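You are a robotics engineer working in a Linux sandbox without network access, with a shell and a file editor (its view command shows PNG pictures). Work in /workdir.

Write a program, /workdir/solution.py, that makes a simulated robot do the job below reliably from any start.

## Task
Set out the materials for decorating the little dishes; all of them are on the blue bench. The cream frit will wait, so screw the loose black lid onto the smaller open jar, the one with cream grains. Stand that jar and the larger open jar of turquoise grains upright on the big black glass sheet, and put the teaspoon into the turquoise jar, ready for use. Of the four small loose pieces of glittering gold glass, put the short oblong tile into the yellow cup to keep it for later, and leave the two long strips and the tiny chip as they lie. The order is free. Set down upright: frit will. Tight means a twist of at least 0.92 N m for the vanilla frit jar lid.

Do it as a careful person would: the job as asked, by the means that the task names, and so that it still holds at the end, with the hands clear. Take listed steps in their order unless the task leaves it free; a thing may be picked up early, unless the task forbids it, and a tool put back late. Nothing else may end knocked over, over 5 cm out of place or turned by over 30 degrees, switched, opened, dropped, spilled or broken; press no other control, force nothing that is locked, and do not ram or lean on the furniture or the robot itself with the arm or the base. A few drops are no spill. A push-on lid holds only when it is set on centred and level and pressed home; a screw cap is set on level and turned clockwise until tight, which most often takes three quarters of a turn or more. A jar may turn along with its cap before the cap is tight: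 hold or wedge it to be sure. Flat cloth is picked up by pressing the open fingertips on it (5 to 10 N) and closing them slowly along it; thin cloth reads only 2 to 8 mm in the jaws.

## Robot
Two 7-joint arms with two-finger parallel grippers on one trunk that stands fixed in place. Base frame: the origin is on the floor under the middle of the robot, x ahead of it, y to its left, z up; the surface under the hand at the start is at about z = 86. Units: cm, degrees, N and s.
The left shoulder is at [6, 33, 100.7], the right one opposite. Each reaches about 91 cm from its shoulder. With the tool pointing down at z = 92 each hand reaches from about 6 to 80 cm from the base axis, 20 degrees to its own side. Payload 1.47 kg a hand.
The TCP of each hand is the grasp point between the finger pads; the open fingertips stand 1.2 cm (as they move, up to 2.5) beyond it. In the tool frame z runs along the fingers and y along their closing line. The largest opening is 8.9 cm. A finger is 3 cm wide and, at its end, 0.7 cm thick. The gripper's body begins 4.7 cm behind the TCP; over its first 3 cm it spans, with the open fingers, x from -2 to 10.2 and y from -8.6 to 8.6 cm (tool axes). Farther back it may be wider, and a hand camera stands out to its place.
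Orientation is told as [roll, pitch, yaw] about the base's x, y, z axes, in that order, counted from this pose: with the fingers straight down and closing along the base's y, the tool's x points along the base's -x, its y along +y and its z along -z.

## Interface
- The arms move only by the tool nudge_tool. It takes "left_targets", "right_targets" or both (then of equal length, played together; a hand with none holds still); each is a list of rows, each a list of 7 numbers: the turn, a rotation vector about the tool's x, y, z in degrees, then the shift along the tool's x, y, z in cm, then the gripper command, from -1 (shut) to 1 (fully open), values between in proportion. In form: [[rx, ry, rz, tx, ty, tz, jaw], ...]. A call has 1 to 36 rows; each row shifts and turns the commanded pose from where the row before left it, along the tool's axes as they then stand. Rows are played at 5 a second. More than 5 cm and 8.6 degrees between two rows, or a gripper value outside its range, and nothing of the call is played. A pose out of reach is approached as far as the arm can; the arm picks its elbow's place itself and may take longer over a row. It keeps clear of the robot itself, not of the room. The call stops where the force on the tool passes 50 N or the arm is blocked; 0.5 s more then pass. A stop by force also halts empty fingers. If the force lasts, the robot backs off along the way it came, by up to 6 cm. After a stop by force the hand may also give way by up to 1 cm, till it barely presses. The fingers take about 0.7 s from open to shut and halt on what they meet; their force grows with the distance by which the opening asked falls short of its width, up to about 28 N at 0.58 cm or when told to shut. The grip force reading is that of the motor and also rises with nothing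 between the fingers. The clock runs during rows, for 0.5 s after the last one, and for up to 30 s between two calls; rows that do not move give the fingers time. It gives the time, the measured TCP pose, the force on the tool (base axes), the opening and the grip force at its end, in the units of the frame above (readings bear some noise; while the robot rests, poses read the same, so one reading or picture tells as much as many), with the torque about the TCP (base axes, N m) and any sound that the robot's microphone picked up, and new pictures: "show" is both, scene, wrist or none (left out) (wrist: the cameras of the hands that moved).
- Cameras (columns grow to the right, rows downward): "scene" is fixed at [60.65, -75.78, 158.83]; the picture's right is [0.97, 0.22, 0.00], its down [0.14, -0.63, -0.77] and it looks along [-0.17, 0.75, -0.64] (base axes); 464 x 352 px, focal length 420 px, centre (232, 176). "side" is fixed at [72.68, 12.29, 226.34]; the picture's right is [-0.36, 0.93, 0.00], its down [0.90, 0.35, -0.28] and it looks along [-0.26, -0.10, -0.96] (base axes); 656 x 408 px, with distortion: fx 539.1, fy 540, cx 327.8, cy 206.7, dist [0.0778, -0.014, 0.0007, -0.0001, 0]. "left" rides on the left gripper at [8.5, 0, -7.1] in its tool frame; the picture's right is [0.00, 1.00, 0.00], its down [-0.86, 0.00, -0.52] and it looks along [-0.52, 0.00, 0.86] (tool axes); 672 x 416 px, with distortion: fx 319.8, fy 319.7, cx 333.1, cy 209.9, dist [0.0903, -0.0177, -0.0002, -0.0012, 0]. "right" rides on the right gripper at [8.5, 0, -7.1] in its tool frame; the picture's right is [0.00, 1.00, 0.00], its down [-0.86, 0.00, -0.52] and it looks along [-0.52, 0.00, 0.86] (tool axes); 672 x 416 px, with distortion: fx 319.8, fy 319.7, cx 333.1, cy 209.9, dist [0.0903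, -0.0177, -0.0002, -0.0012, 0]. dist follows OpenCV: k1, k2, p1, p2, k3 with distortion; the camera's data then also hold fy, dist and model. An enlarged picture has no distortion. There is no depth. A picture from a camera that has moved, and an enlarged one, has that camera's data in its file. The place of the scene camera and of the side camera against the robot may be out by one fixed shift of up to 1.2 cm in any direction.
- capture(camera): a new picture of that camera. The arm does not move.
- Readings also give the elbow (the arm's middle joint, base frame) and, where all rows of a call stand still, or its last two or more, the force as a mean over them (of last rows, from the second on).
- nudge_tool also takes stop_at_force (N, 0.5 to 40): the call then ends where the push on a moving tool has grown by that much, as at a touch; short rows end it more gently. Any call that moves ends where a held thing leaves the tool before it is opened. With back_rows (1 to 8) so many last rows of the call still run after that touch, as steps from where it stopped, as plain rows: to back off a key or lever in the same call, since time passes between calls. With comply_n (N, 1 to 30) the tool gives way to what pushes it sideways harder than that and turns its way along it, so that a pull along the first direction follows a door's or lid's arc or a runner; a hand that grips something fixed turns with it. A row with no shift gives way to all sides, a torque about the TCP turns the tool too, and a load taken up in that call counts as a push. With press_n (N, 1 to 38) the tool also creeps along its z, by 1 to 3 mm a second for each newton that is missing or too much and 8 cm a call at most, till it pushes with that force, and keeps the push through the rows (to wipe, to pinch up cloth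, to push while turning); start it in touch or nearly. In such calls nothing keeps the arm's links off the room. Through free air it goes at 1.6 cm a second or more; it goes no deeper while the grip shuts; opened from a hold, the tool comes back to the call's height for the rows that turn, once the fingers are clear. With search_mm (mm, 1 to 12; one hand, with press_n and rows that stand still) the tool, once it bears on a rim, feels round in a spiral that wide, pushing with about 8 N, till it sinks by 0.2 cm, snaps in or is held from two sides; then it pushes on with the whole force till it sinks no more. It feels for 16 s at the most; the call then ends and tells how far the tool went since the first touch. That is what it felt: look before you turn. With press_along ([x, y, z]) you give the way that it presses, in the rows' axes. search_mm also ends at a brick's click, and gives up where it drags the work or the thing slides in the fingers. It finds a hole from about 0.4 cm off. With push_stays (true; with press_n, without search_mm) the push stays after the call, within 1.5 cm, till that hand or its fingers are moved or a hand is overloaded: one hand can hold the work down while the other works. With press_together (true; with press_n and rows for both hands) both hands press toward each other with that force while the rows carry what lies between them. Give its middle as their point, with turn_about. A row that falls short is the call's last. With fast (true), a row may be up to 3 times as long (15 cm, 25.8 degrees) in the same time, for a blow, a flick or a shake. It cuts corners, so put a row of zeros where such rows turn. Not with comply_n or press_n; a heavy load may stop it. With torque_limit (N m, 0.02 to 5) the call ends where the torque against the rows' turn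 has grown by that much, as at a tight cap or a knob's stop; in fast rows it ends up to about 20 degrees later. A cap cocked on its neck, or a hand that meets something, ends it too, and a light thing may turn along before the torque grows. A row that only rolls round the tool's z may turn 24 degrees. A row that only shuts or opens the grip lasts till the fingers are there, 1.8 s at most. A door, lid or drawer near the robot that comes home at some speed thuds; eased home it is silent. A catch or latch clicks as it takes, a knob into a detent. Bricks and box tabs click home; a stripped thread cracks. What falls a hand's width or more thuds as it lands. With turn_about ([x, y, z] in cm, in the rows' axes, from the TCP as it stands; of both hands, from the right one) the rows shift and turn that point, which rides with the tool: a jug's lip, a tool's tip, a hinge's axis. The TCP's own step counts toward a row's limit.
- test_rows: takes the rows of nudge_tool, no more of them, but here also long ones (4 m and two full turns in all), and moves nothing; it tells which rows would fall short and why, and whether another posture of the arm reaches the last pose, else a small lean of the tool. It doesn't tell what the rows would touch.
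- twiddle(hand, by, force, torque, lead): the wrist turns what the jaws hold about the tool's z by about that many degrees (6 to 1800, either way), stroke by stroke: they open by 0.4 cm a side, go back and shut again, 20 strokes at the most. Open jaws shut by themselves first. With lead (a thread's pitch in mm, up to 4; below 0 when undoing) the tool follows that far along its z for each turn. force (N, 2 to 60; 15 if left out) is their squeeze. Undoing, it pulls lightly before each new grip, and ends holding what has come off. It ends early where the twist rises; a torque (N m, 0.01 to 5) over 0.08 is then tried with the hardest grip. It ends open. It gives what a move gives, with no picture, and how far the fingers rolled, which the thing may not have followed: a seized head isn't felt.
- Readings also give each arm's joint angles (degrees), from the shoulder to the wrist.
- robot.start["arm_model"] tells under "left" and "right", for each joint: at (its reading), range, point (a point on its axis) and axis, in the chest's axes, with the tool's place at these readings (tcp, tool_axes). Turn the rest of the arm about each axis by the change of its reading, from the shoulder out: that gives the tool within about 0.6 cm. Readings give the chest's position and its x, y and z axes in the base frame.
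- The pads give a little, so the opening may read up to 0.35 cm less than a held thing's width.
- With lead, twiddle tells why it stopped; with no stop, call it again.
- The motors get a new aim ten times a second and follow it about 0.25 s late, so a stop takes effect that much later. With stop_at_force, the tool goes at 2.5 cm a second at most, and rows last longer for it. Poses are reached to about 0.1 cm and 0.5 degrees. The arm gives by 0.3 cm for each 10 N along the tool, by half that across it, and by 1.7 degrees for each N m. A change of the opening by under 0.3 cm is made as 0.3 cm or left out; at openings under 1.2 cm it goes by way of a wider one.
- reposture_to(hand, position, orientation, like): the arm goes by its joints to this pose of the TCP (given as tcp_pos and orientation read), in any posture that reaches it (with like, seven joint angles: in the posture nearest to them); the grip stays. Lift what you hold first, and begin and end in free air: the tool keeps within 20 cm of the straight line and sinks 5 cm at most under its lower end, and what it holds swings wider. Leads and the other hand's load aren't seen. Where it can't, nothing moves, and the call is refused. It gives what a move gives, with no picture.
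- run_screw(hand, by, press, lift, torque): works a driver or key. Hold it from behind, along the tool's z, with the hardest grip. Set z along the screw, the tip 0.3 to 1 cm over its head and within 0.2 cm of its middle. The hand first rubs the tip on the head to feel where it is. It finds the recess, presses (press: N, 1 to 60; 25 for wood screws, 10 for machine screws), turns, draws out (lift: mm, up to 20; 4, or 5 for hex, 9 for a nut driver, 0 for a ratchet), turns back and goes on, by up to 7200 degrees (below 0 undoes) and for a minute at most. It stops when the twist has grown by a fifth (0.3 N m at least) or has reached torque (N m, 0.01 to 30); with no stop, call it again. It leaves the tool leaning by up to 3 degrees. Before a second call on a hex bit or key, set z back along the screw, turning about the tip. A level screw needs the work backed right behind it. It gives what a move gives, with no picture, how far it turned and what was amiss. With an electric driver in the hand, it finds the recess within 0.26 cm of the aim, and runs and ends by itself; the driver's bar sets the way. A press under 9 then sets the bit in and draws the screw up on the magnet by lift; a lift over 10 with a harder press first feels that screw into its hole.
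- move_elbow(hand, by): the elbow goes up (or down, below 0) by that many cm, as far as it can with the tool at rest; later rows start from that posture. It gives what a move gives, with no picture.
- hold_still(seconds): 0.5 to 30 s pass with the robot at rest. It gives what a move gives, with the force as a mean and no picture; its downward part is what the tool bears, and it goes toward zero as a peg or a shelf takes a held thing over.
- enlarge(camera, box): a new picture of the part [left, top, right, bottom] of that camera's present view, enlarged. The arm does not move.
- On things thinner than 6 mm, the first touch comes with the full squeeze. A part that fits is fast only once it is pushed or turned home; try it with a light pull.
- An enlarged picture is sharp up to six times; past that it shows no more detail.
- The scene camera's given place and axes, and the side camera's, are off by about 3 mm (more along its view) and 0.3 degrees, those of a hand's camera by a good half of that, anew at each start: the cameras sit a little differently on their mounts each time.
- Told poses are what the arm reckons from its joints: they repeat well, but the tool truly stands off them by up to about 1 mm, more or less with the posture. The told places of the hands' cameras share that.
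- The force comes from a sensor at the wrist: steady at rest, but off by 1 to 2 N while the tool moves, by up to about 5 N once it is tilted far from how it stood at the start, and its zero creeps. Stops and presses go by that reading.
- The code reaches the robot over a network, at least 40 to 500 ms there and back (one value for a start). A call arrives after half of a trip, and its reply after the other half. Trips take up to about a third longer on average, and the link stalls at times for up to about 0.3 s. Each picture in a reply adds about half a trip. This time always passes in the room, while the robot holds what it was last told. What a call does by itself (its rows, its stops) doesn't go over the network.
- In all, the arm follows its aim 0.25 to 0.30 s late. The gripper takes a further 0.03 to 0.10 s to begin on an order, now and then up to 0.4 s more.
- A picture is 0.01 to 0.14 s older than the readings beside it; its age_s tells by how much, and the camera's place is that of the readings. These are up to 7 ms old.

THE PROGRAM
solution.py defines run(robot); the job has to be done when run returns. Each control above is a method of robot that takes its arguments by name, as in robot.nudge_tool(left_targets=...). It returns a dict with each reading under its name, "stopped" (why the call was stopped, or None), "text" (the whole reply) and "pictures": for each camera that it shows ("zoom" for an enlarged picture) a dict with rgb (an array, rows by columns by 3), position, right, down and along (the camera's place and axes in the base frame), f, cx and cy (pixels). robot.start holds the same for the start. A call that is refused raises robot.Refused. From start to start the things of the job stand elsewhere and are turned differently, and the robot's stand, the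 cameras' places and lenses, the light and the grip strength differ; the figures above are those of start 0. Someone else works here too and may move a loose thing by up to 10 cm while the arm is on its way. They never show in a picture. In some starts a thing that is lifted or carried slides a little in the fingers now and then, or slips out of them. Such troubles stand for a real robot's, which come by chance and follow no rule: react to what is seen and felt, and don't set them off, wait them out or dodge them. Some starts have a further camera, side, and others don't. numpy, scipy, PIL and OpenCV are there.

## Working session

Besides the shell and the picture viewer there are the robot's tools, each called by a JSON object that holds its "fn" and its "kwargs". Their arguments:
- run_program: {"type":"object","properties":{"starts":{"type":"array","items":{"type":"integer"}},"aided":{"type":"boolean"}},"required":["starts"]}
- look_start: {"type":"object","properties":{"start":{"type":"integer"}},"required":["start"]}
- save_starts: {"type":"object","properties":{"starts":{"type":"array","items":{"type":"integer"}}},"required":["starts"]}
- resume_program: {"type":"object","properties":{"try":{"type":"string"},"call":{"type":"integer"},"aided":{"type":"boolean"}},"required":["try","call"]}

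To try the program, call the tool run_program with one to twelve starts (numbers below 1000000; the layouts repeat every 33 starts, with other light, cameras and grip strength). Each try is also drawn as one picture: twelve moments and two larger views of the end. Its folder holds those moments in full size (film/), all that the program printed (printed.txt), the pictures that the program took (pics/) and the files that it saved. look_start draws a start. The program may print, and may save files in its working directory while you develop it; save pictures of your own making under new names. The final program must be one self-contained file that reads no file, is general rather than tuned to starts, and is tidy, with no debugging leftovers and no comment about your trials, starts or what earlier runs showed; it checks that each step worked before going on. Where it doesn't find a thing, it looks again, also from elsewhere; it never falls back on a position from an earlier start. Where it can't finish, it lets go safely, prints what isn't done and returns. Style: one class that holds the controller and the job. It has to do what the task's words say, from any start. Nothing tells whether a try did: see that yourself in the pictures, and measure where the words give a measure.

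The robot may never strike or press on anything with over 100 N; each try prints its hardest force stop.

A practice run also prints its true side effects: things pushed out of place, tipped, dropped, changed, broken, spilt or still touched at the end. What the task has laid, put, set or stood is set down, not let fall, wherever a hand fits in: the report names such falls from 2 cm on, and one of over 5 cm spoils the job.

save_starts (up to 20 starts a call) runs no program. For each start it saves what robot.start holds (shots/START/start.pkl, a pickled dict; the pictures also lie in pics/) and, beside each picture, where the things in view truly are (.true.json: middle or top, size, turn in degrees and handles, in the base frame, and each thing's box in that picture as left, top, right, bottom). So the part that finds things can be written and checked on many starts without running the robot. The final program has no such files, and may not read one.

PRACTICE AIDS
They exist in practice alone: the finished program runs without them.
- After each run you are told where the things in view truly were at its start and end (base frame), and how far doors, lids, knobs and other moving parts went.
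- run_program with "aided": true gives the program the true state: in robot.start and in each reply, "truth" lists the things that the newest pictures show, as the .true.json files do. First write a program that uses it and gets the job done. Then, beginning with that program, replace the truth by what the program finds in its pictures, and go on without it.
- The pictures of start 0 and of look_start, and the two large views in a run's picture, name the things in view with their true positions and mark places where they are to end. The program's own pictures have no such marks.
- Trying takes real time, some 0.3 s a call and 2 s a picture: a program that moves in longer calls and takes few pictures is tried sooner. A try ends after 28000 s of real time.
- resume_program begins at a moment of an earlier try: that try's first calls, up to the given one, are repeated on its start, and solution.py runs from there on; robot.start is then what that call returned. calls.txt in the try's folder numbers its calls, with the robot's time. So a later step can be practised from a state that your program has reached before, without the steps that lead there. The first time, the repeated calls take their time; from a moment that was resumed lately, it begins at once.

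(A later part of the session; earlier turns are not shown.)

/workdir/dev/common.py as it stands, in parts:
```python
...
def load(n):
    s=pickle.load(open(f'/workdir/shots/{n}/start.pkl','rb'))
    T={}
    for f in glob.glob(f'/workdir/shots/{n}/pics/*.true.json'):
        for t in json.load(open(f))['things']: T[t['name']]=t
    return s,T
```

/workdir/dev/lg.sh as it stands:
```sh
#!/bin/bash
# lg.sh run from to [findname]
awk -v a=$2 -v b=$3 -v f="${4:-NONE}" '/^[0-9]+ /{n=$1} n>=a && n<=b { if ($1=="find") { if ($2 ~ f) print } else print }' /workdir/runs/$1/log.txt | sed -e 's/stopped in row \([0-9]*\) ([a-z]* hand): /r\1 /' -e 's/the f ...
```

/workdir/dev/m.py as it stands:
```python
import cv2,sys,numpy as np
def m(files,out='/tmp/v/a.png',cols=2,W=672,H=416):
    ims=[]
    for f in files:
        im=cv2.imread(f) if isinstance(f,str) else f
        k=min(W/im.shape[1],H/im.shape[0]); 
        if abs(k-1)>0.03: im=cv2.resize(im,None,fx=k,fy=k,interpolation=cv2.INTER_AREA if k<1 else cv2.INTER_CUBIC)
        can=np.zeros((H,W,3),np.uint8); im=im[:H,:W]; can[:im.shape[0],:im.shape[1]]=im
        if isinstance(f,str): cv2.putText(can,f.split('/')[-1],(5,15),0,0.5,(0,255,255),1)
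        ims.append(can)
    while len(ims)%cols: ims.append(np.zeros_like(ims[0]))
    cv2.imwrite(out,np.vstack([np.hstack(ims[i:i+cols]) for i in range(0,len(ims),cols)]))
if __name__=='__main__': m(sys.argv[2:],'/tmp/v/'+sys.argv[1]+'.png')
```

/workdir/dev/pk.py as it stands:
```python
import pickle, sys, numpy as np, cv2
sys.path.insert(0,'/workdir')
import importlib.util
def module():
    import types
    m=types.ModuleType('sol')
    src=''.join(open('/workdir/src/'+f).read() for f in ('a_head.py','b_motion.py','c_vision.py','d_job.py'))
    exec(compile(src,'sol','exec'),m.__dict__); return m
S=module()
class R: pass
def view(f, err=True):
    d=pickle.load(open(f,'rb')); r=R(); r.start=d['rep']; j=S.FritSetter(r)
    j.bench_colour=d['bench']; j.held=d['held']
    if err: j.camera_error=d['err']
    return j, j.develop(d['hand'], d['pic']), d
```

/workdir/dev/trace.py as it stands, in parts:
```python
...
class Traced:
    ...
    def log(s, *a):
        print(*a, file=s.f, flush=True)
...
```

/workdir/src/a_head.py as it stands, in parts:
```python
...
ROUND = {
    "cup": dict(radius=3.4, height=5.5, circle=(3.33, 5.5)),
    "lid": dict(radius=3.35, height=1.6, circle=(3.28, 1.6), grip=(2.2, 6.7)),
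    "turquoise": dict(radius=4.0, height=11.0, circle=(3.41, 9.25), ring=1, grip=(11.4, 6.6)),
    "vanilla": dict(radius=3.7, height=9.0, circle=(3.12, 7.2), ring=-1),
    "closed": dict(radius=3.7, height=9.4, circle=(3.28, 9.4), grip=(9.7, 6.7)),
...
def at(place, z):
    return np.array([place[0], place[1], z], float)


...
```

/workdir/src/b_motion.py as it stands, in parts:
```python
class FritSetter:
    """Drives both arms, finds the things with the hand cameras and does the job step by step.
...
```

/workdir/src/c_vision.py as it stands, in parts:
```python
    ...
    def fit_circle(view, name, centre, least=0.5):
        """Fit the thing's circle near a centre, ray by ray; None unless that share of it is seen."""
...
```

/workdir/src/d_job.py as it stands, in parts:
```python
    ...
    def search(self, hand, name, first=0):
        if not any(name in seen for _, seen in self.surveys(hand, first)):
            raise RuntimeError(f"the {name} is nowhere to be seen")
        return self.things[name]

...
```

```bash
cd /workdir && short() { sed 's/ F=\[[^]]*\] M=\[[^]]*\]//'; }; W=260 dev/lg.sh 018_start48 0 20 'tile|cup|lid|van' | short | cut -c1-190 | head -60
```

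```text
        find cup {'place': [31.66, 37.96], 'score': 0.83, 'grown': 0.08}
        find cup None
        find lid {'place': [41.15, 14.17], 'score': 0.9, 'grown': -0.01}
        find lid {'place': [40.81, 13.92], 'score': 0.9, 'grown': -0.0}
        find tile {'place': [66.28, 13.93], 'heading': 56.09, 'score': 0.82}
        find tile None
        find vanilla {'place': [29.9, 5.37], 'score': 0.82, 'grown': 0.01}
        find vanilla None
1 13.1 take_turn>to_viewpoint>fly r n36 p=[36.18,-54.64,120.0] o=[-0.1,-0.2,90.0] w=8.89 g=0.0 q7=58 
2 15.4 take_turn>to_viewpoint>fly r n7 p=[35.96,-62.02,120.13] o=[-0.3,-0.1,45.1] w=8.89 g=0.1 q7=92 
3 16.7 keep_tile>set_jaws l n2 p=[35.27,16.95,121.72] o=[0.1,0.0,0.0] w=2.34 g=0.1 q7=-141 
4 20.6 L>s>fly l n15 p=[66.23,13.94,96.98] o=[0.2,0.0,55.9] w=2.34 g=0.0 q7=-118 
5 take_tile>L>s CAP tile[66.3,13.7,86.4]/-123/0 cup[31.5,37.9,88.8]/52/0 van[29.7,5.2,90.5]/79/0 tur[44.2,-4.1,91.5]/-160/0 spn[36.2,-48.8,86.7]/-68/0 lid[41.0,14.0,86.8]/-90/0
        find lid None
        find tile {'place': [66.19, 13.83], 'heading': 56.92, 'score': 0.89}
6 28.0 L>s>fly l n26 p=[66.19,13.85,97.04] o=[0.0,0.1,-123.3] w=2.34 g=0.0 q7=53 
7 take_tile>L>s CAP tile[66.3,13.7,86.4]/-123/0 cup[31.5,37.9,88.8]/52/0 van[29.7,5.2,90.5]/79/0 tur[44.2,-4.1,91.5]/-160/0 spn[36.2,-48.8,86.7]/-68/0 lid[41.0,14.0,86.8]/-90/0
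        find lid {'place': [41.64, 13.8], 'score': 0.67, 'grown': -0.05}
        find tile {'place': [66.44, 13.55], 'heading': 56.75, 'score': 0.89}
8 37.2 surveys>to_viewpoint>fly l n36 p=[35.03,12.1,127.03] o=[-0.2,0.2,0.3] w=2.34 g=0.0 q7=-131 
9 bench_spot>free_spots>surveys CAP tile[66.3,13.7,86.4]/-123/0 cup[31.5,37.9,88.8]/52/0 van[29.7,5.2,90.5]/79/0 tur[44.2,-4.1,91.5]/-160/0 spn[36.2,-48.8,86.7]/-68/0 lid[41.0,14.0,86.8]/-90
        find cup {'place': [31.62, 37.8], 'score': 0.86, 'grown': 0.08}
        find lid {'place': [41.15, 14.01], 'score': 0.86, 'grown': -0.01}
        find tile {'place': [66.33, 13.77], 'heading': 55.8, 'score': 0.8}
        find vanilla {'place': [29.86, 5.17], 'score': 0.87, 'grown': 0.02}
10 42.3 take_tile>make_room>set_jaws l n2 p=[35.04,12.1,127.02] o=[-0.2,0.2,-0.1] w=3.95 g=0.1 q7=-131 
11 47.8 L>s>fly l n23 p=[66.34,13.88,100.02] o=[-0.1,-0.1,145.9] w=3.95 g=0.0 q7=-35 
12 make_room>L>s CAP tile[66.3,13.7,86.4]/-123/0 cup[31.5,37.9,88.8]/52/0 van[29.7,5.2,90.5]/79/0 tur[44.2,-4.1,91.5]/-160/0 spn[36.2,-48.8,86.7]/-68/0 lid[41.0,14.0,86.8]/-90/0
        find lid None
        find tile {'place': [66.29, 13.68], 'heading': 56.77, 'score': 0.89}
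13 52.0 take_tile>make_room>pinch l n11 p=[66.32,13.75,90.07] o=[0.0,-0.2,146.8] w=3.95 g=0.1 q7=-38 
14 53.5 take_tile>make_room>pinch l n3 p=[66.32,13.76,90.07] o=[0.0,-0.2,146.8] w=3.95 g=0.1 q7=-38 
15 56.5 make_room>pinch>touch_down l n17 p=[66.33,13.73,88.94] o=[0.0,-0.2,146.8] w=3.95 g=0.3 q7=-39 STOP r11 touch
16 58.0 pinch>grasp>set_jaws l n2 p=[66.32,13.69,89.06] o=[0.0,-0.1,146.8] w=1.96 g=0.0 q7=-39 
17 59.1 make_room>pinch>grasp l n1 p=[66.32,13.7,89.06] o=[0.0,-0.1,146.8] w=1.96 g=0.1 q7=-39 
18 60.6 pinch>grasp>set_jaws l n2 p=[66.32,13.72,89.01] o=[0.0,-0.1,146.8] w=3.36 g=0.0 q7=-39 
FREE HANDS
19 63.5 freed>free_hands>withdraw l n10 p=[66.19,13.82,106.95] o=[0.0,-0.1,146.8] w=3.36 g=0.1 q7=-30 
20 64.8 take_turn>to_viewpoint>fly r n2 p=[35.99,-61.97,120.0] o=[-0.3,-0.1,45.1] w=8.89 g=0.0 q7=92 
```

```bash
cd /workdir && W=260 dev/lg.sh 018_start48 0 9 'tur|spoon' | grep find | head -14; grep -n "FREE" runs/018_start47/log.txt | head -1; W=260 dev/lg.sh 018_start47 0 70 'cup' | grep -A2 "L>s CAP" | grep -v "^--" | sed 's/tile\[.*cup\[/cup[/; s/ van.*//' | cut -c1-120 | head -40
cat > dev/vv.py <<'E'
import sys,pickle; sys.path.insert(0,'/workdir/dev')
from m import m
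m([pickle.load(open('/workdir/runs/'+f+'.pkl','rb'))['pic']['rgb'][...,::-1].copy() for f in sys.argv[1:]])
E
```

```text
        find spoon {'place': [60.55, 18.32], 'heading': -175.58, 'score': 0.48}
        find spoon {'place': [60.0, 17.85], 'heading': -173.19, 'score': 0.66}
        find turquoise {'place': [44.31, -3.84], 'score': 1.0, 'grown': -0.03}
        find turquoise {'place': [44.13, -4.08], 'score': 1.0, 'grown': 0.04}
        find spoon None
        find spoon None
        find spoon {'place': [79.79, -53.19], 'heading': 148.31, 'score': 0.48}
        find turquoise {'place': [44.3, -4.04], 'score': 1.0, 'grown': -0.02}
105:FREE HANDS
5 take_tile>L>s CAP cup[37.7,45.6,88.8]/-130/0
6 28.6 L>s>fly l n25 p=[66.37,18.85,96.93] o=[0.0,0.1,-123.0] F=[0.3,0.0,0.1] M=[0.0,0.04,-0.01] w=2.38 g=0.1 q7=48 
7 take_tile>L>s CAP cup[37.7,45.6,88.8]/-130/0
8 32.4 keep_tile>take_tile>pinch l n9 p=[66.8,19.53,90.04] o=[0.0,0.1,-123.1] F=[-0.1,0.0,0.2] M=[0.0,-0.01,0.0] w=2.38 
9 33.9 keep_tile>take_tile>pinch l n3 p=[66.8,19.54,90.05] o=[0.0,0.1,-123.0] F=[-0.1,0.1,0.3] M=[-0.02,-0.02,0.0] w=2.3
16 keep_tile>L>s CAP cup[37.7,45.6,88.8]/-130/0
        find cup None
        find cup None
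22 keep_tile>L>s CAP cup[37.7,45.6,88.8]/-130/0
        find cup None
        find cup None
26 keep_tile>L>s CAP cup[37.7,45.6,88.8]/-130/0
        find cup None
        find cup None
30 keep_tile>L>s CAP cup[37.7,45.6,88.8]/-130/0
        find cup None
        find cup None
35 keep_tile>L>s CAP cup[37.7,45.6,88.8]/-130/0
        find cup None
        find cup None
41 keep_tile>L>s CAP cup[37.7,45.6,88.8]/-130/0
        find cup {'place': [37.83, 45.6], 'score': 0.56, 'grown': 0.09}
        find cup None
52 tile_is_kept>L>s CAP cup[37.7,45.6,88.8]/-130/0
        find cup {'place': [37.59, 45.55], 'score': 1.0, 'grown': 0.13}
        find cup {'place': [37.59, 45.55], 'score': 1.0, 'grown': 0.13}
55 take_tile>L>s CAP cup[37.7,45.6,88.8]/-130/0
56 189.2 L>s>fly l n9 p=[66.14,18.83,97.11] o=[-0.2,-0.3,57.2] F=[0.4,0.4,0.3] M=[-0.06,0.04,-0.01] w=2.46 g=0.0 q7=-119
57 take_tile>L>s CAP cup[37.7,45.6,88.8]/-130/0
58 196.3 L>s>fly l n26 p=[66.17,18.85,97.1] o=[0.0,0.1,-122.6] F=[0.1,0.6,-0.1] M=[-0.1,0.02,0.01] w=2.46 g=0.0 q7=50 
59 take_tile>L>s CAP cup[37.7,45.6,88.8]/-130/0
60 200.1 keep_tile>take_tile>pinch l n9 p=[66.69,19.71,90.1] o=[-0.1,0.0,-123.1] F=[0.0,0.3,0.1] M=[-0.05,0.0,0.01] w=2.
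61 201.7 keep_tile>take_tile>pinch l n3 p=[66.7,19.7,90.13] o=[0.0,0.1,-123.1] F=[0.1,0.2,0.0] M=[-0.03,0.0,0.01] w=2.46
68 keep_tile>L>s CAP cup[37.7,45.6,88.8]/-130/0
        find cup None
        find cup None
```

```bash
cd /workdir && python3 dev/vv.py 018_start47/v016_left 018_start43/v036_left 018_start48/v000_right 018_start47/v052_left; python3 - <<'E'
import sys,glob,re; sys.path.insert(0,'/workdir/dev')
from pk import *
out=[]
for d in sorted(glob.glob('/workdir/runs/01[58]_*')):
    for l in open(d+'/log.txt'):
        if re.search(r'(keep_tile|tile_is_kept)>locate>sight capture',l) and 'take_tile' not in l:
            n=int(l.split()[0]); cup=re.search(r'cup\[([^\]]*)\]',l)
            j,v,dd=view(f'{d}/v{n:03d}_left.pkl')
            if not cup or (dd['held']['left'] is None and 'kept' not in l): continue
            c=np.array(eval(cup.group(1)))
            res=[]
            for r in (3.33,3.4,3.46):
                S.ROUND['cup']['circle']=(r,5.5)
                src=S.FritSetter.fit_circle(v,'cup',S.at(c,91.5),least=0)
                res.append('None' if src is None else '%.2f/%.2f'%(src['score'],src['grown']))
            key=(d,'kept' in l)
            if key in out: continue
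            out.append(key); print(d[-11:],n,'kept' if 'kept' in l else 'held',*res)
E
```

```text
/015_start0 16 held 0.92/0.02 0.91/-0.05 0.89/-0.10
/015_start0 24 kept 0.63/0.03 0.63/-0.03 0.63/-0.08
015_start12 19 kept 0.72/0.04 0.72/-0.03 0.71/-0.08
015_start12 36 held 0.83/0.02 0.84/-0.04 0.86/-0.09
015_start16 18 held 0.89/0.03 0.87/-0.04 0.87/-0.09
015_start16 26 kept 0.73/0.04 0.73/-0.02 0.71/-0.08
015_start27 9 kept 0.73/0.08 0.73/0.02 0.73/-0.03
015_start27 22 held 0.89/0.09 0.88/0.02 0.88/-0.03
/015_start3 9 kept 0.76/0.02 0.73/-0.05 0.73/-0.10
015_start31 16 held 1.00/-0.08 None 0.02/-0.00
015_start31 24 kept 0.71/-0.02 0.70/-0.08 0.70/-0.13
/015_start4 8 kept 0.74/0.09 0.74/0.03 0.74/-0.03
/015_start4 22 held 0.92/0.08 0.92/0.02 0.90/-0.04
/015_start5 19 kept 0.77/0.01 0.76/-0.05 0.74/-0.11
/015_start5 40 held 0.84/-0.03 0.84/-0.09 None
/015_start6 9 kept 0.72/0.10 0.72/0.04 0.72/-0.01
/015_start6 36 held 1.00/0.12 0.98/0.06 0.96/0.01
/015_start7 15 held 0.90/0.07 0.88/0.00 0.87/-0.05
/015_start7 23 kept 0.67/0.07 0.64/0.01 0.64/-0.05
/015_start8 16 held 0.82/0.06 0.82/-0.01 0.81/-0.06
/015_start8 24 kept 0.71/0.06 0.70/-0.00 0.67/-0.05
/015_start9 16 held None 0.84/0.10 0.84/0.04
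/015_start9 24 kept 0.71/0.12 0.70/0.06 0.69/0.01
018_start12 16 held 0.88/0.01 0.88/-0.05 0.88/-0.11
018_start12 24 kept 1.00/0.04 1.00/-0.02 1.00/-0.08
018_start43 19 kept None 1.00/0.07 1.00/0.01
018_start43 36 held None 0.86/0.09 0.84/0.03
018_start44 16 held 1.00/0.08 0.99/0.01 0.97/-0.04
018_start44 24 kept 1.00/0.09 1.00/0.02 1.00/-0.04
018_start46 6 kept 0.98/0.07 0.99/0.01 1.00/-0.05
018_start46 23 held 0.94/0.08 0.93/0.01 0.92/-0.04
018_start47 16 held None 0.86/0.09 0.86/0.03
018_start47 52 kept 1.00/0.13 1.00/0.06 1.00/0.00
018_start48 23 kept 1.00/0.04 1.00/-0.02 1.00/-0.08
018_start48 227 held 0.76/0.02 0.78/-0.04 0.79/-0.09
018_start50 19 kept 1.00/0.05 1.00/-0.01 1.00/-0.07
018_start50 34 held 0.93/0.04 0.92/-0.02 0.91/-0.08
018_start51 16 held 0.86/0.10 0.86/0.04 0.86/-0.02
018_start51 24 kept 0.93/0.09 0.93/0.02 0.93/-0.03
018_start52 19 kept 1.00/0.11 1.00/0.05 1.00/-0.01
018_start52 55 held 0.88/0.12 0.83/0.06 0.82/0.01
018_start53 16 held None 0.86/0.10 0.86/0.04
018_start53 24 kept 1.00/0.13 1.00/0.06 1.00/0.01
018_start54 16 held 0.88/-0.05 0.84/-0.11 None
018_start54 24 kept 1.00/-0.01 1.00/-0.08 0.91/-0.12
/018_start7 15 held 0.94/0.07 0.92/0.01 0.91/-0.05
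/018_start7 23 kept 1.00/0.08 1.00/0.01 1.00/-0.05
```

View /tmp/v/a.png

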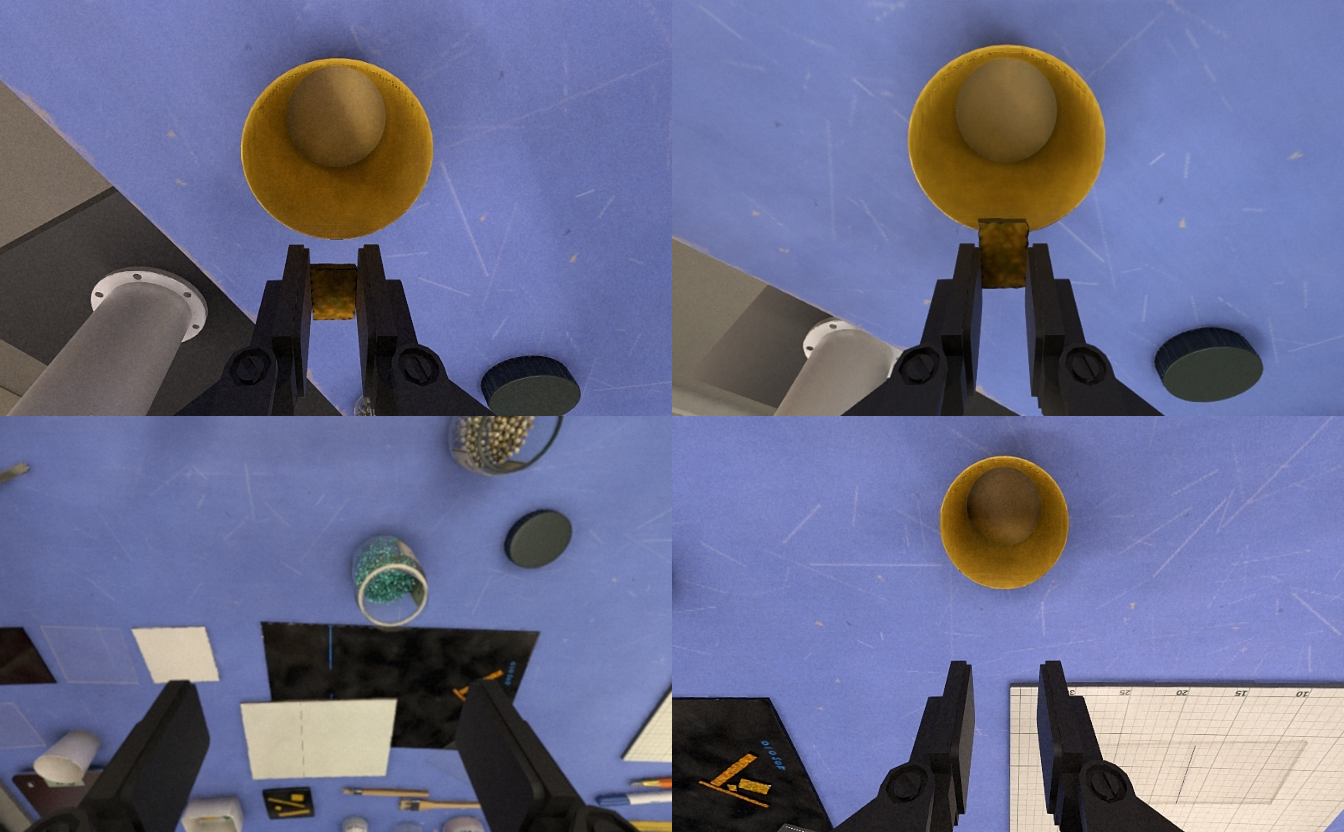

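```bash
cd /workdir && cat > dev/fstat.py <<'E'
import sys,glob,re,numpy as np,collections
K={'cup':'cup','lid':'lid','turquoise':'tur','vanilla':'van','closed':'van','spoon':'spn','tile':'tile'}
T=collections.defaultdict(list);F=collections.defaultdict(list);G=collections.defaultdict(list)
for d in sorted(sum((glob.glob(f'/workdir/runs/{a}*') for a in sys.argv[1:]),[])):
    L=open(d+'/log.txt').read().split('\n')
    caps=[l for l in L if ' capture ' in l]
    truth={}
    def upd(l):
        for k,v in re.findall(r'(\w+)\[([^\]]*)\]/',l): truth[k]=np.array(eval(v))
    for l in caps[::-1]: upd(l)
    n=0; close=False
    for l in L:
        if ' capture ' in l: upd(l); n=l.split()[0]; close='sight' in l
        m=re.match(r'\s+find (\w+) (\{.*)',l)
        if m and K[m[1]] in truth:
            f=eval(m[2]); e=np.hypot(*(np.array(f['place'])-truth[K[m[1]]][:2]))
            if e<1.2:
                T[m[1]].append(f['score'])
                if 'grown' in f and close and f['score']>.55: G[m[1]].append(f['grown'])
            elif f['score']>0.5: F[m[1]].append((f['score'],d[-11:],n,round(e,1)))
for k in K:
    print(k,len(T[k]),np.percentile(T[k],[1,5,25,50]).round(2) if T[k] else '', 'grown',np.percentile(G[k],[0,2,50,98,100]).round(2) if G[k] else '')
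    print('   false',len(F[k]),[(a,b,c,float(e)) for a,b,c,e in sorted(set(F[k]))[::-1][:7]])
E
python3 dev/fstat.py 015 018; for s in 43 48 12; do grep -A4 "stand_vanilla>locate>sight capture" runs/018_start$s/log.txt | head -3 | sed 's/tile.*van\[/van[/' | cut -c1-200;  grep "stand_vanilla>carry>touch_down" runs/018_start$s/log.txt | head -1 | cut -c1-120; done
```

```text
cup 501 [0.23 0.25 0.44 0.77] grown [-0.08 -0.05  0.07  0.13  0.13]
   false 0 []
lid 339 [0.51 0.57 0.81 0.87] grown [-0.11 -0.06 -0.    0.04  0.06]
   false 0 []
turquoise 442 [0.35 0.53 0.82 0.99] grown [-0.03 -0.02  0.03  0.1   0.12]
   false 0 []
vanilla 261 [0.5  0.59 0.73 0.82] grown [-0.06 -0.06  0.04  0.1   0.1 ]
   false 0 []
closed 198 [0.56 0.61 0.73 0.79] grown [-0.1  -0.06  0.    0.09  0.09]
   false 0 []
spoon 170 [0.54 0.74 0.84 0.95] grown 
   false 11 [(0.7, '018_start53', '211', 48.8), (0.66, '018_start48', 0, 70.8), (0.64, '018_start47', 0, 29.9), (0.64, '/015_start6', 0, 65.0), (0.6, '018_start50', '97', 18.3), (0.57, '018_start53', '209', 60.7), (0.56, '015_start31', 0, 74.8)]
tile 149 [0.66 0.77 0.83 0.89] grown 
211 stand_vanilla>locate>sight capture {'camera': 'left'} van[59.2,14.1,90.8]/-52/0 tur[59.0,-9.8,91.8]/-68/0 spn[59.5,-8.0,95.0]/-101/71 lid[59.2,14.1,94.9]/-114/0
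        find closed {'place': [59.19, 14.05], 'score': 0.78, 'grown': 0.03}
        find turquoise None
208 567.1 stand_vanilla>carry>touch_down l n18 p=[59.13,10.17,96.06] o=[-0.1,0.1,-2.5] F=[0.2,0.2,-1.5] M=[-0.08,0.0,-0.
174 stand_vanilla>locate>sight capture {'camera': 'left'} van[59.1,10.1,90.8]/-15/0 tur[58.9,-14.7,91.8]/-160/0 spn[58.3,-13.0,94.8]/-70/72 lid[59.1,10.1,94.9]/-82/0
        find closed {'place': [59.17, 10.05], 'score': 0.81, 'grown': -0.02}
        find turquoise None
171 485.5 stand_vanilla>carry>touch_down l n18 p=[59.41,5.08,95.88] o=[-0.2,-0.1,0.5] F=[0.0,-0.6,-2.4] M=[0.09,0.01,0.0
164 stand_vanilla>locate>sight capture {'camera': 'left'} van[61.2,-3.4,90.8]/-4/0 tur[58.8,-19.8,91.8]/45/0 spn[59.7,-18.2,95.1]/-122/71 lid[61.2,-3.4,94.9]/-73/0
        find closed {'place': [61.1, -3.31], 'score': 0.8, 'grown': -0.04}
        find turquoise None
161 388.8 stand_vanilla>carry>touch_down l n18 p=[61.18,-1.98,95.83] o=[0.2,0.0,1.6] F=[-0.3,0.1,-1.1] M=[-0.03,-0.04,-0Traceback (most recent call last):
  File "/workdir/dev/fstat.py", line 23, in <module>
    print('   false',len(F[k]),[(a,b,c,float(e)) for a,b,c,e in sorted(set(F[k]))[::-1][:7]])
                                                                ~~~~~~^^^^^^^^^^^
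TypeError: '<' not supported between instances of 'int' and 'str'
```

```bash
cd /workdir && sed -i 's/n=0; close/n="0"; close/' dev/fstat.py; W=200 dev/lg.sh 018_start43 196 212 closed | sed 's/tile.*van\[/van[/; s/tur\[.*lid/lid/' | cut -c1-190;  W=200 dev/lg.sh 018_start48 163 175 closed | sed 's/tile.*van\[/van[/; s/tur\[.*lid/lid/' | cut -c1-190
```

```text
196 536.8 surveys>to_viewpoint>fly l n36 p=[34.98,19.1,125.83] o=[0.1,-0.2,45.3] F=[0.1,0.5,0.0] M=[-0.1,0.01,-0.01] w=7.81 g=0.1 q7=-105 
197 539.1 surveys>to_viewpoint>fly l n7 p=[34.88,11.98,126.8] o=[0.0,-0.1,0.0] F=[0.4,0.3,0.0] M=[-0.06,0.04,-0.02] w=7.81 g=0.0 q7=-142 
198 stand_vanilla>free_spots>surveys CAP van[41.8,0.1,90.5]/-53/0 lid[41.8,0.1,94.6]/-115/
        find closed {'place': [41.66, -0.1], 'score': 0.92, 'grown': 0.01}
199 541.7 carry>take_round>set_jaws l n2 p=[34.89,12.02,126.81] o=[0.0,-0.1,0.1] F=[0.3,0.3,0.0] M=[-0.05,0.03,-0.02] w=8.47 g=0.0 q7=-142 
200 544.4 L>s>fly l n9 p=[41.61,-0.12,105.22] o=[0.0,0.1,-2.5] F=[0.5,0.2,0.1] M=[-0.04,0.06,-0.03] w=8.47 g=0.1 q7=-140 
201 take_round>L>s CAP van[41.8,0.1,90.5]/-53/0 lid[41.8,0.1,94.6]/-115/0
        find closed {'place': [41.64, 0.04], 'score': 0.84, 'grown': 0.07}
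        find closed {'place': [41.63, 0.05], 'score': 0.84, 'grown': 0.07}
202 547.8 stand_vanilla>carry>take_round l n9 p=[41.59,0.06,98.14] o=[0.0,0.0,-2.5] F=[0.5,0.2,0.0] M=[-0.04,0.06,-0.02] w=8.47 g=0.0 q7=-140 
203 550.2 stand_vanilla>carry>take_round l n8 p=[41.59,0.06,95.44] o=[0.0,0.1,-2.5] F=[0.2,0.2,0.5] M=[-0.04,0.02,-0.01] w=8.47 g=0.0 q7=-140 
204 551.7 take_round>grasp>set_jaws l n2 p=[41.63,0.09,95.5] o=[-0.2,0.0,-2.5] F=[0.1,0.4,0.3] M=[-0.07,0.0,-0.01] w=6.69 g=27.5 q7=-140 
205 552.8 carry>take_round>grasp l n1 p=[41.63,0.08,95.5] o=[-0.1,0.0,-2.5] F=[0.2,0.5,0.4] M=[-0.07,0.01,-0.01] w=6.69 g=27.9 q7=-140 
206 554.5 stand_vanilla>carry l n4 p=[41.6,0.07,97.3] o=[-0.1,0.1,-2.5] F=[0.4,0.0,-2.2] M=[-0.02,0.05,-0.02] w=6.69 g=27.8 q7=-140 
207 563.8 stand_vanilla>carry>fly l n35 p=[59.08,10.16,97.28] o=[-0.1,0.0,-2.5] F=[0.3,0.2,-2.2] M=[-0.05,0.03,-0.02] w=6.71 g=27.3 q7=-164 
208 567.1 stand_vanilla>carry>touch_down l n18 p=[59.13,10.17,96.06] o=[-0.1,0.1,-2.5] F=[0.2,0.2,-1.5] M=[-0.08,0.0,-0.01] w=6.71 g=28.2 q7=-164 STOP r12 touch
209 568.4 carry>release>set_jaws l n2 p=[59.14,10.19,96.05] o=[-0.2,0.0,-2.5] F=[0.2,0.4,-0.4] M=[-0.08,0.01,-0.02] w=8.56 g=0.0 q7=-164 
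210 570.1 L>s>fly l n4 p=[59.03,10.15,105.39] o=[-0.1,0.0,-2.5] F=[0.4,0.4,0.1] M=[-0.07,0.04,-0.02] w=8.56 g=0.0 q7=-163 
211 stand_vanilla>L>s CAP van[59.2,14.1,90.8]/-52/0 lid[59.2,14.1,94.9]/-114/0
        find closed {'place': [59.19, 14.05], 'score': 0.78, 'grown': 0.03}
        find closed {'place': [59.19, 14.05], 'score': 0.78, 'grown': 0.03}
212 572.2 L>s>fly l n3 p=[59.14,14.05,105.38] o=[-0.1,0.0,-2.5] F=[0.3,0.1,0.1] M=[-0.03,0.03,-0.02] w=8.56 g=0.1 q7=-166 
163 take_round>L>s CAP van[29.9,5.3,90.5]/-15/0 lid[29.9,5.3,94.6]/-83/0
        find closed {'place': [29.9, 5.23], 'score': 0.87, 'grown': -0.01}
        find closed {'place': [29.9, 5.24], 'score': 0.87, 'grown': -0.01}
164 460.9 stand_vanilla>carry>take_round l n9 p=[29.85,5.28,98.1] o=[-0.1,-0.2,0.6] F=[0.3,-0.3,-0.2] M=[0.04,0.04,0.01] w=8.5 g=0.1 q7=-92 
165 463.4 stand_vanilla>carry>take_round l n8 p=[29.84,5.26,95.51] o=[-0.1,-0.2,0.6] F=[0.3,-0.4,-0.2] M=[0.06,0.04,0.0] w=8.5 g=0.1 q7=-91 
166 465.1 take_round>grasp>set_jaws l n2 p=[29.84,5.27,95.55] o=[-0.2,-0.2,0.6] F=[-0.1,0.3,2.3] M=[0.08,0.02,0.0] w=6.65 g=27.8 q7=-91 
167 466.2 carry>take_round>grasp l n1 p=[29.84,5.26,95.55] o=[-0.2,-0.2,0.6] F=[-0.1,0.2,2.3] M=[0.08,0.02,0.0] w=6.65 g=27.7 q7=-91 
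168 467.9 stand_vanilla>carry l n4 p=[29.85,5.3,97.3] o=[-0.1,-0.2,0.6] F=[0.0,-0.5,-2.6] M=[0.08,0.01,0.0] w=6.65 g=27.9 q7=-91 
169 477.4 stand_vanilla>carry>fly l n36 p=[51.1,5.13,97.32] o=[-0.1,-0.2,0.6] F=[-0.1,-0.2,-2.5] M=[0.02,0.0,0.0] w=6.65 g=27.6 q7=-114 
170 481.8 stand_vanilla>carry>fly l n15 p=[59.38,5.09,97.34] o=[-0.2,-0.2,0.6] F=[0.1,-0.3,-2.5] M=[0.04,0.02,0.0] w=6.65 g=27.8 q7=-123 
171 485.5 stand_vanilla>carry>touch_down l n18 p=[59.41,5.08,95.88] o=[-0.2,-0.1,0.5] F=[0.0,-0.6,-2.4] M=[0.09,0.01,0.01] w=6.65 g=27.6 q7=-123 STOP r14 touch
172 486.8 carry>release>set_jaws l n2 p=[59.38,5.08,95.85] o=[0.2,0.0,0.6] F=[0.3,0.1,-0.7] M=[0.03,0.04,0.0] w=8.5 g=0.1 q7=-122 
173 488.5 L>s>fly l n4 p=[59.34,4.99,105.4] o=[0.2,0.0,0.5] F=[0.4,-0.4,-0.2] M=[0.06,0.07,0.0] w=8.5 g=0.1 q7=-127 
174 stand_vanilla>L>s CAP van[59.1,10.1,90.8]/-15/0 lid[59.1,10.1,94.9]/-82/0
        find closed {'place': [59.17, 10.05], 'score': 0.81, 'grown': -0.02}
        find closed {'place': [59.17, 10.05], 'score': 0.83, 'grown': -0.02}
175 490.6 L>s>fly l n3 p=[59.14,9.95,105.43] o=[0.2,0.0,0.6] F=[0.1,-0.6,-0.3] M=[0.09,0.01,-0.01] w=8.5 g=0.0 q7=-129 
```

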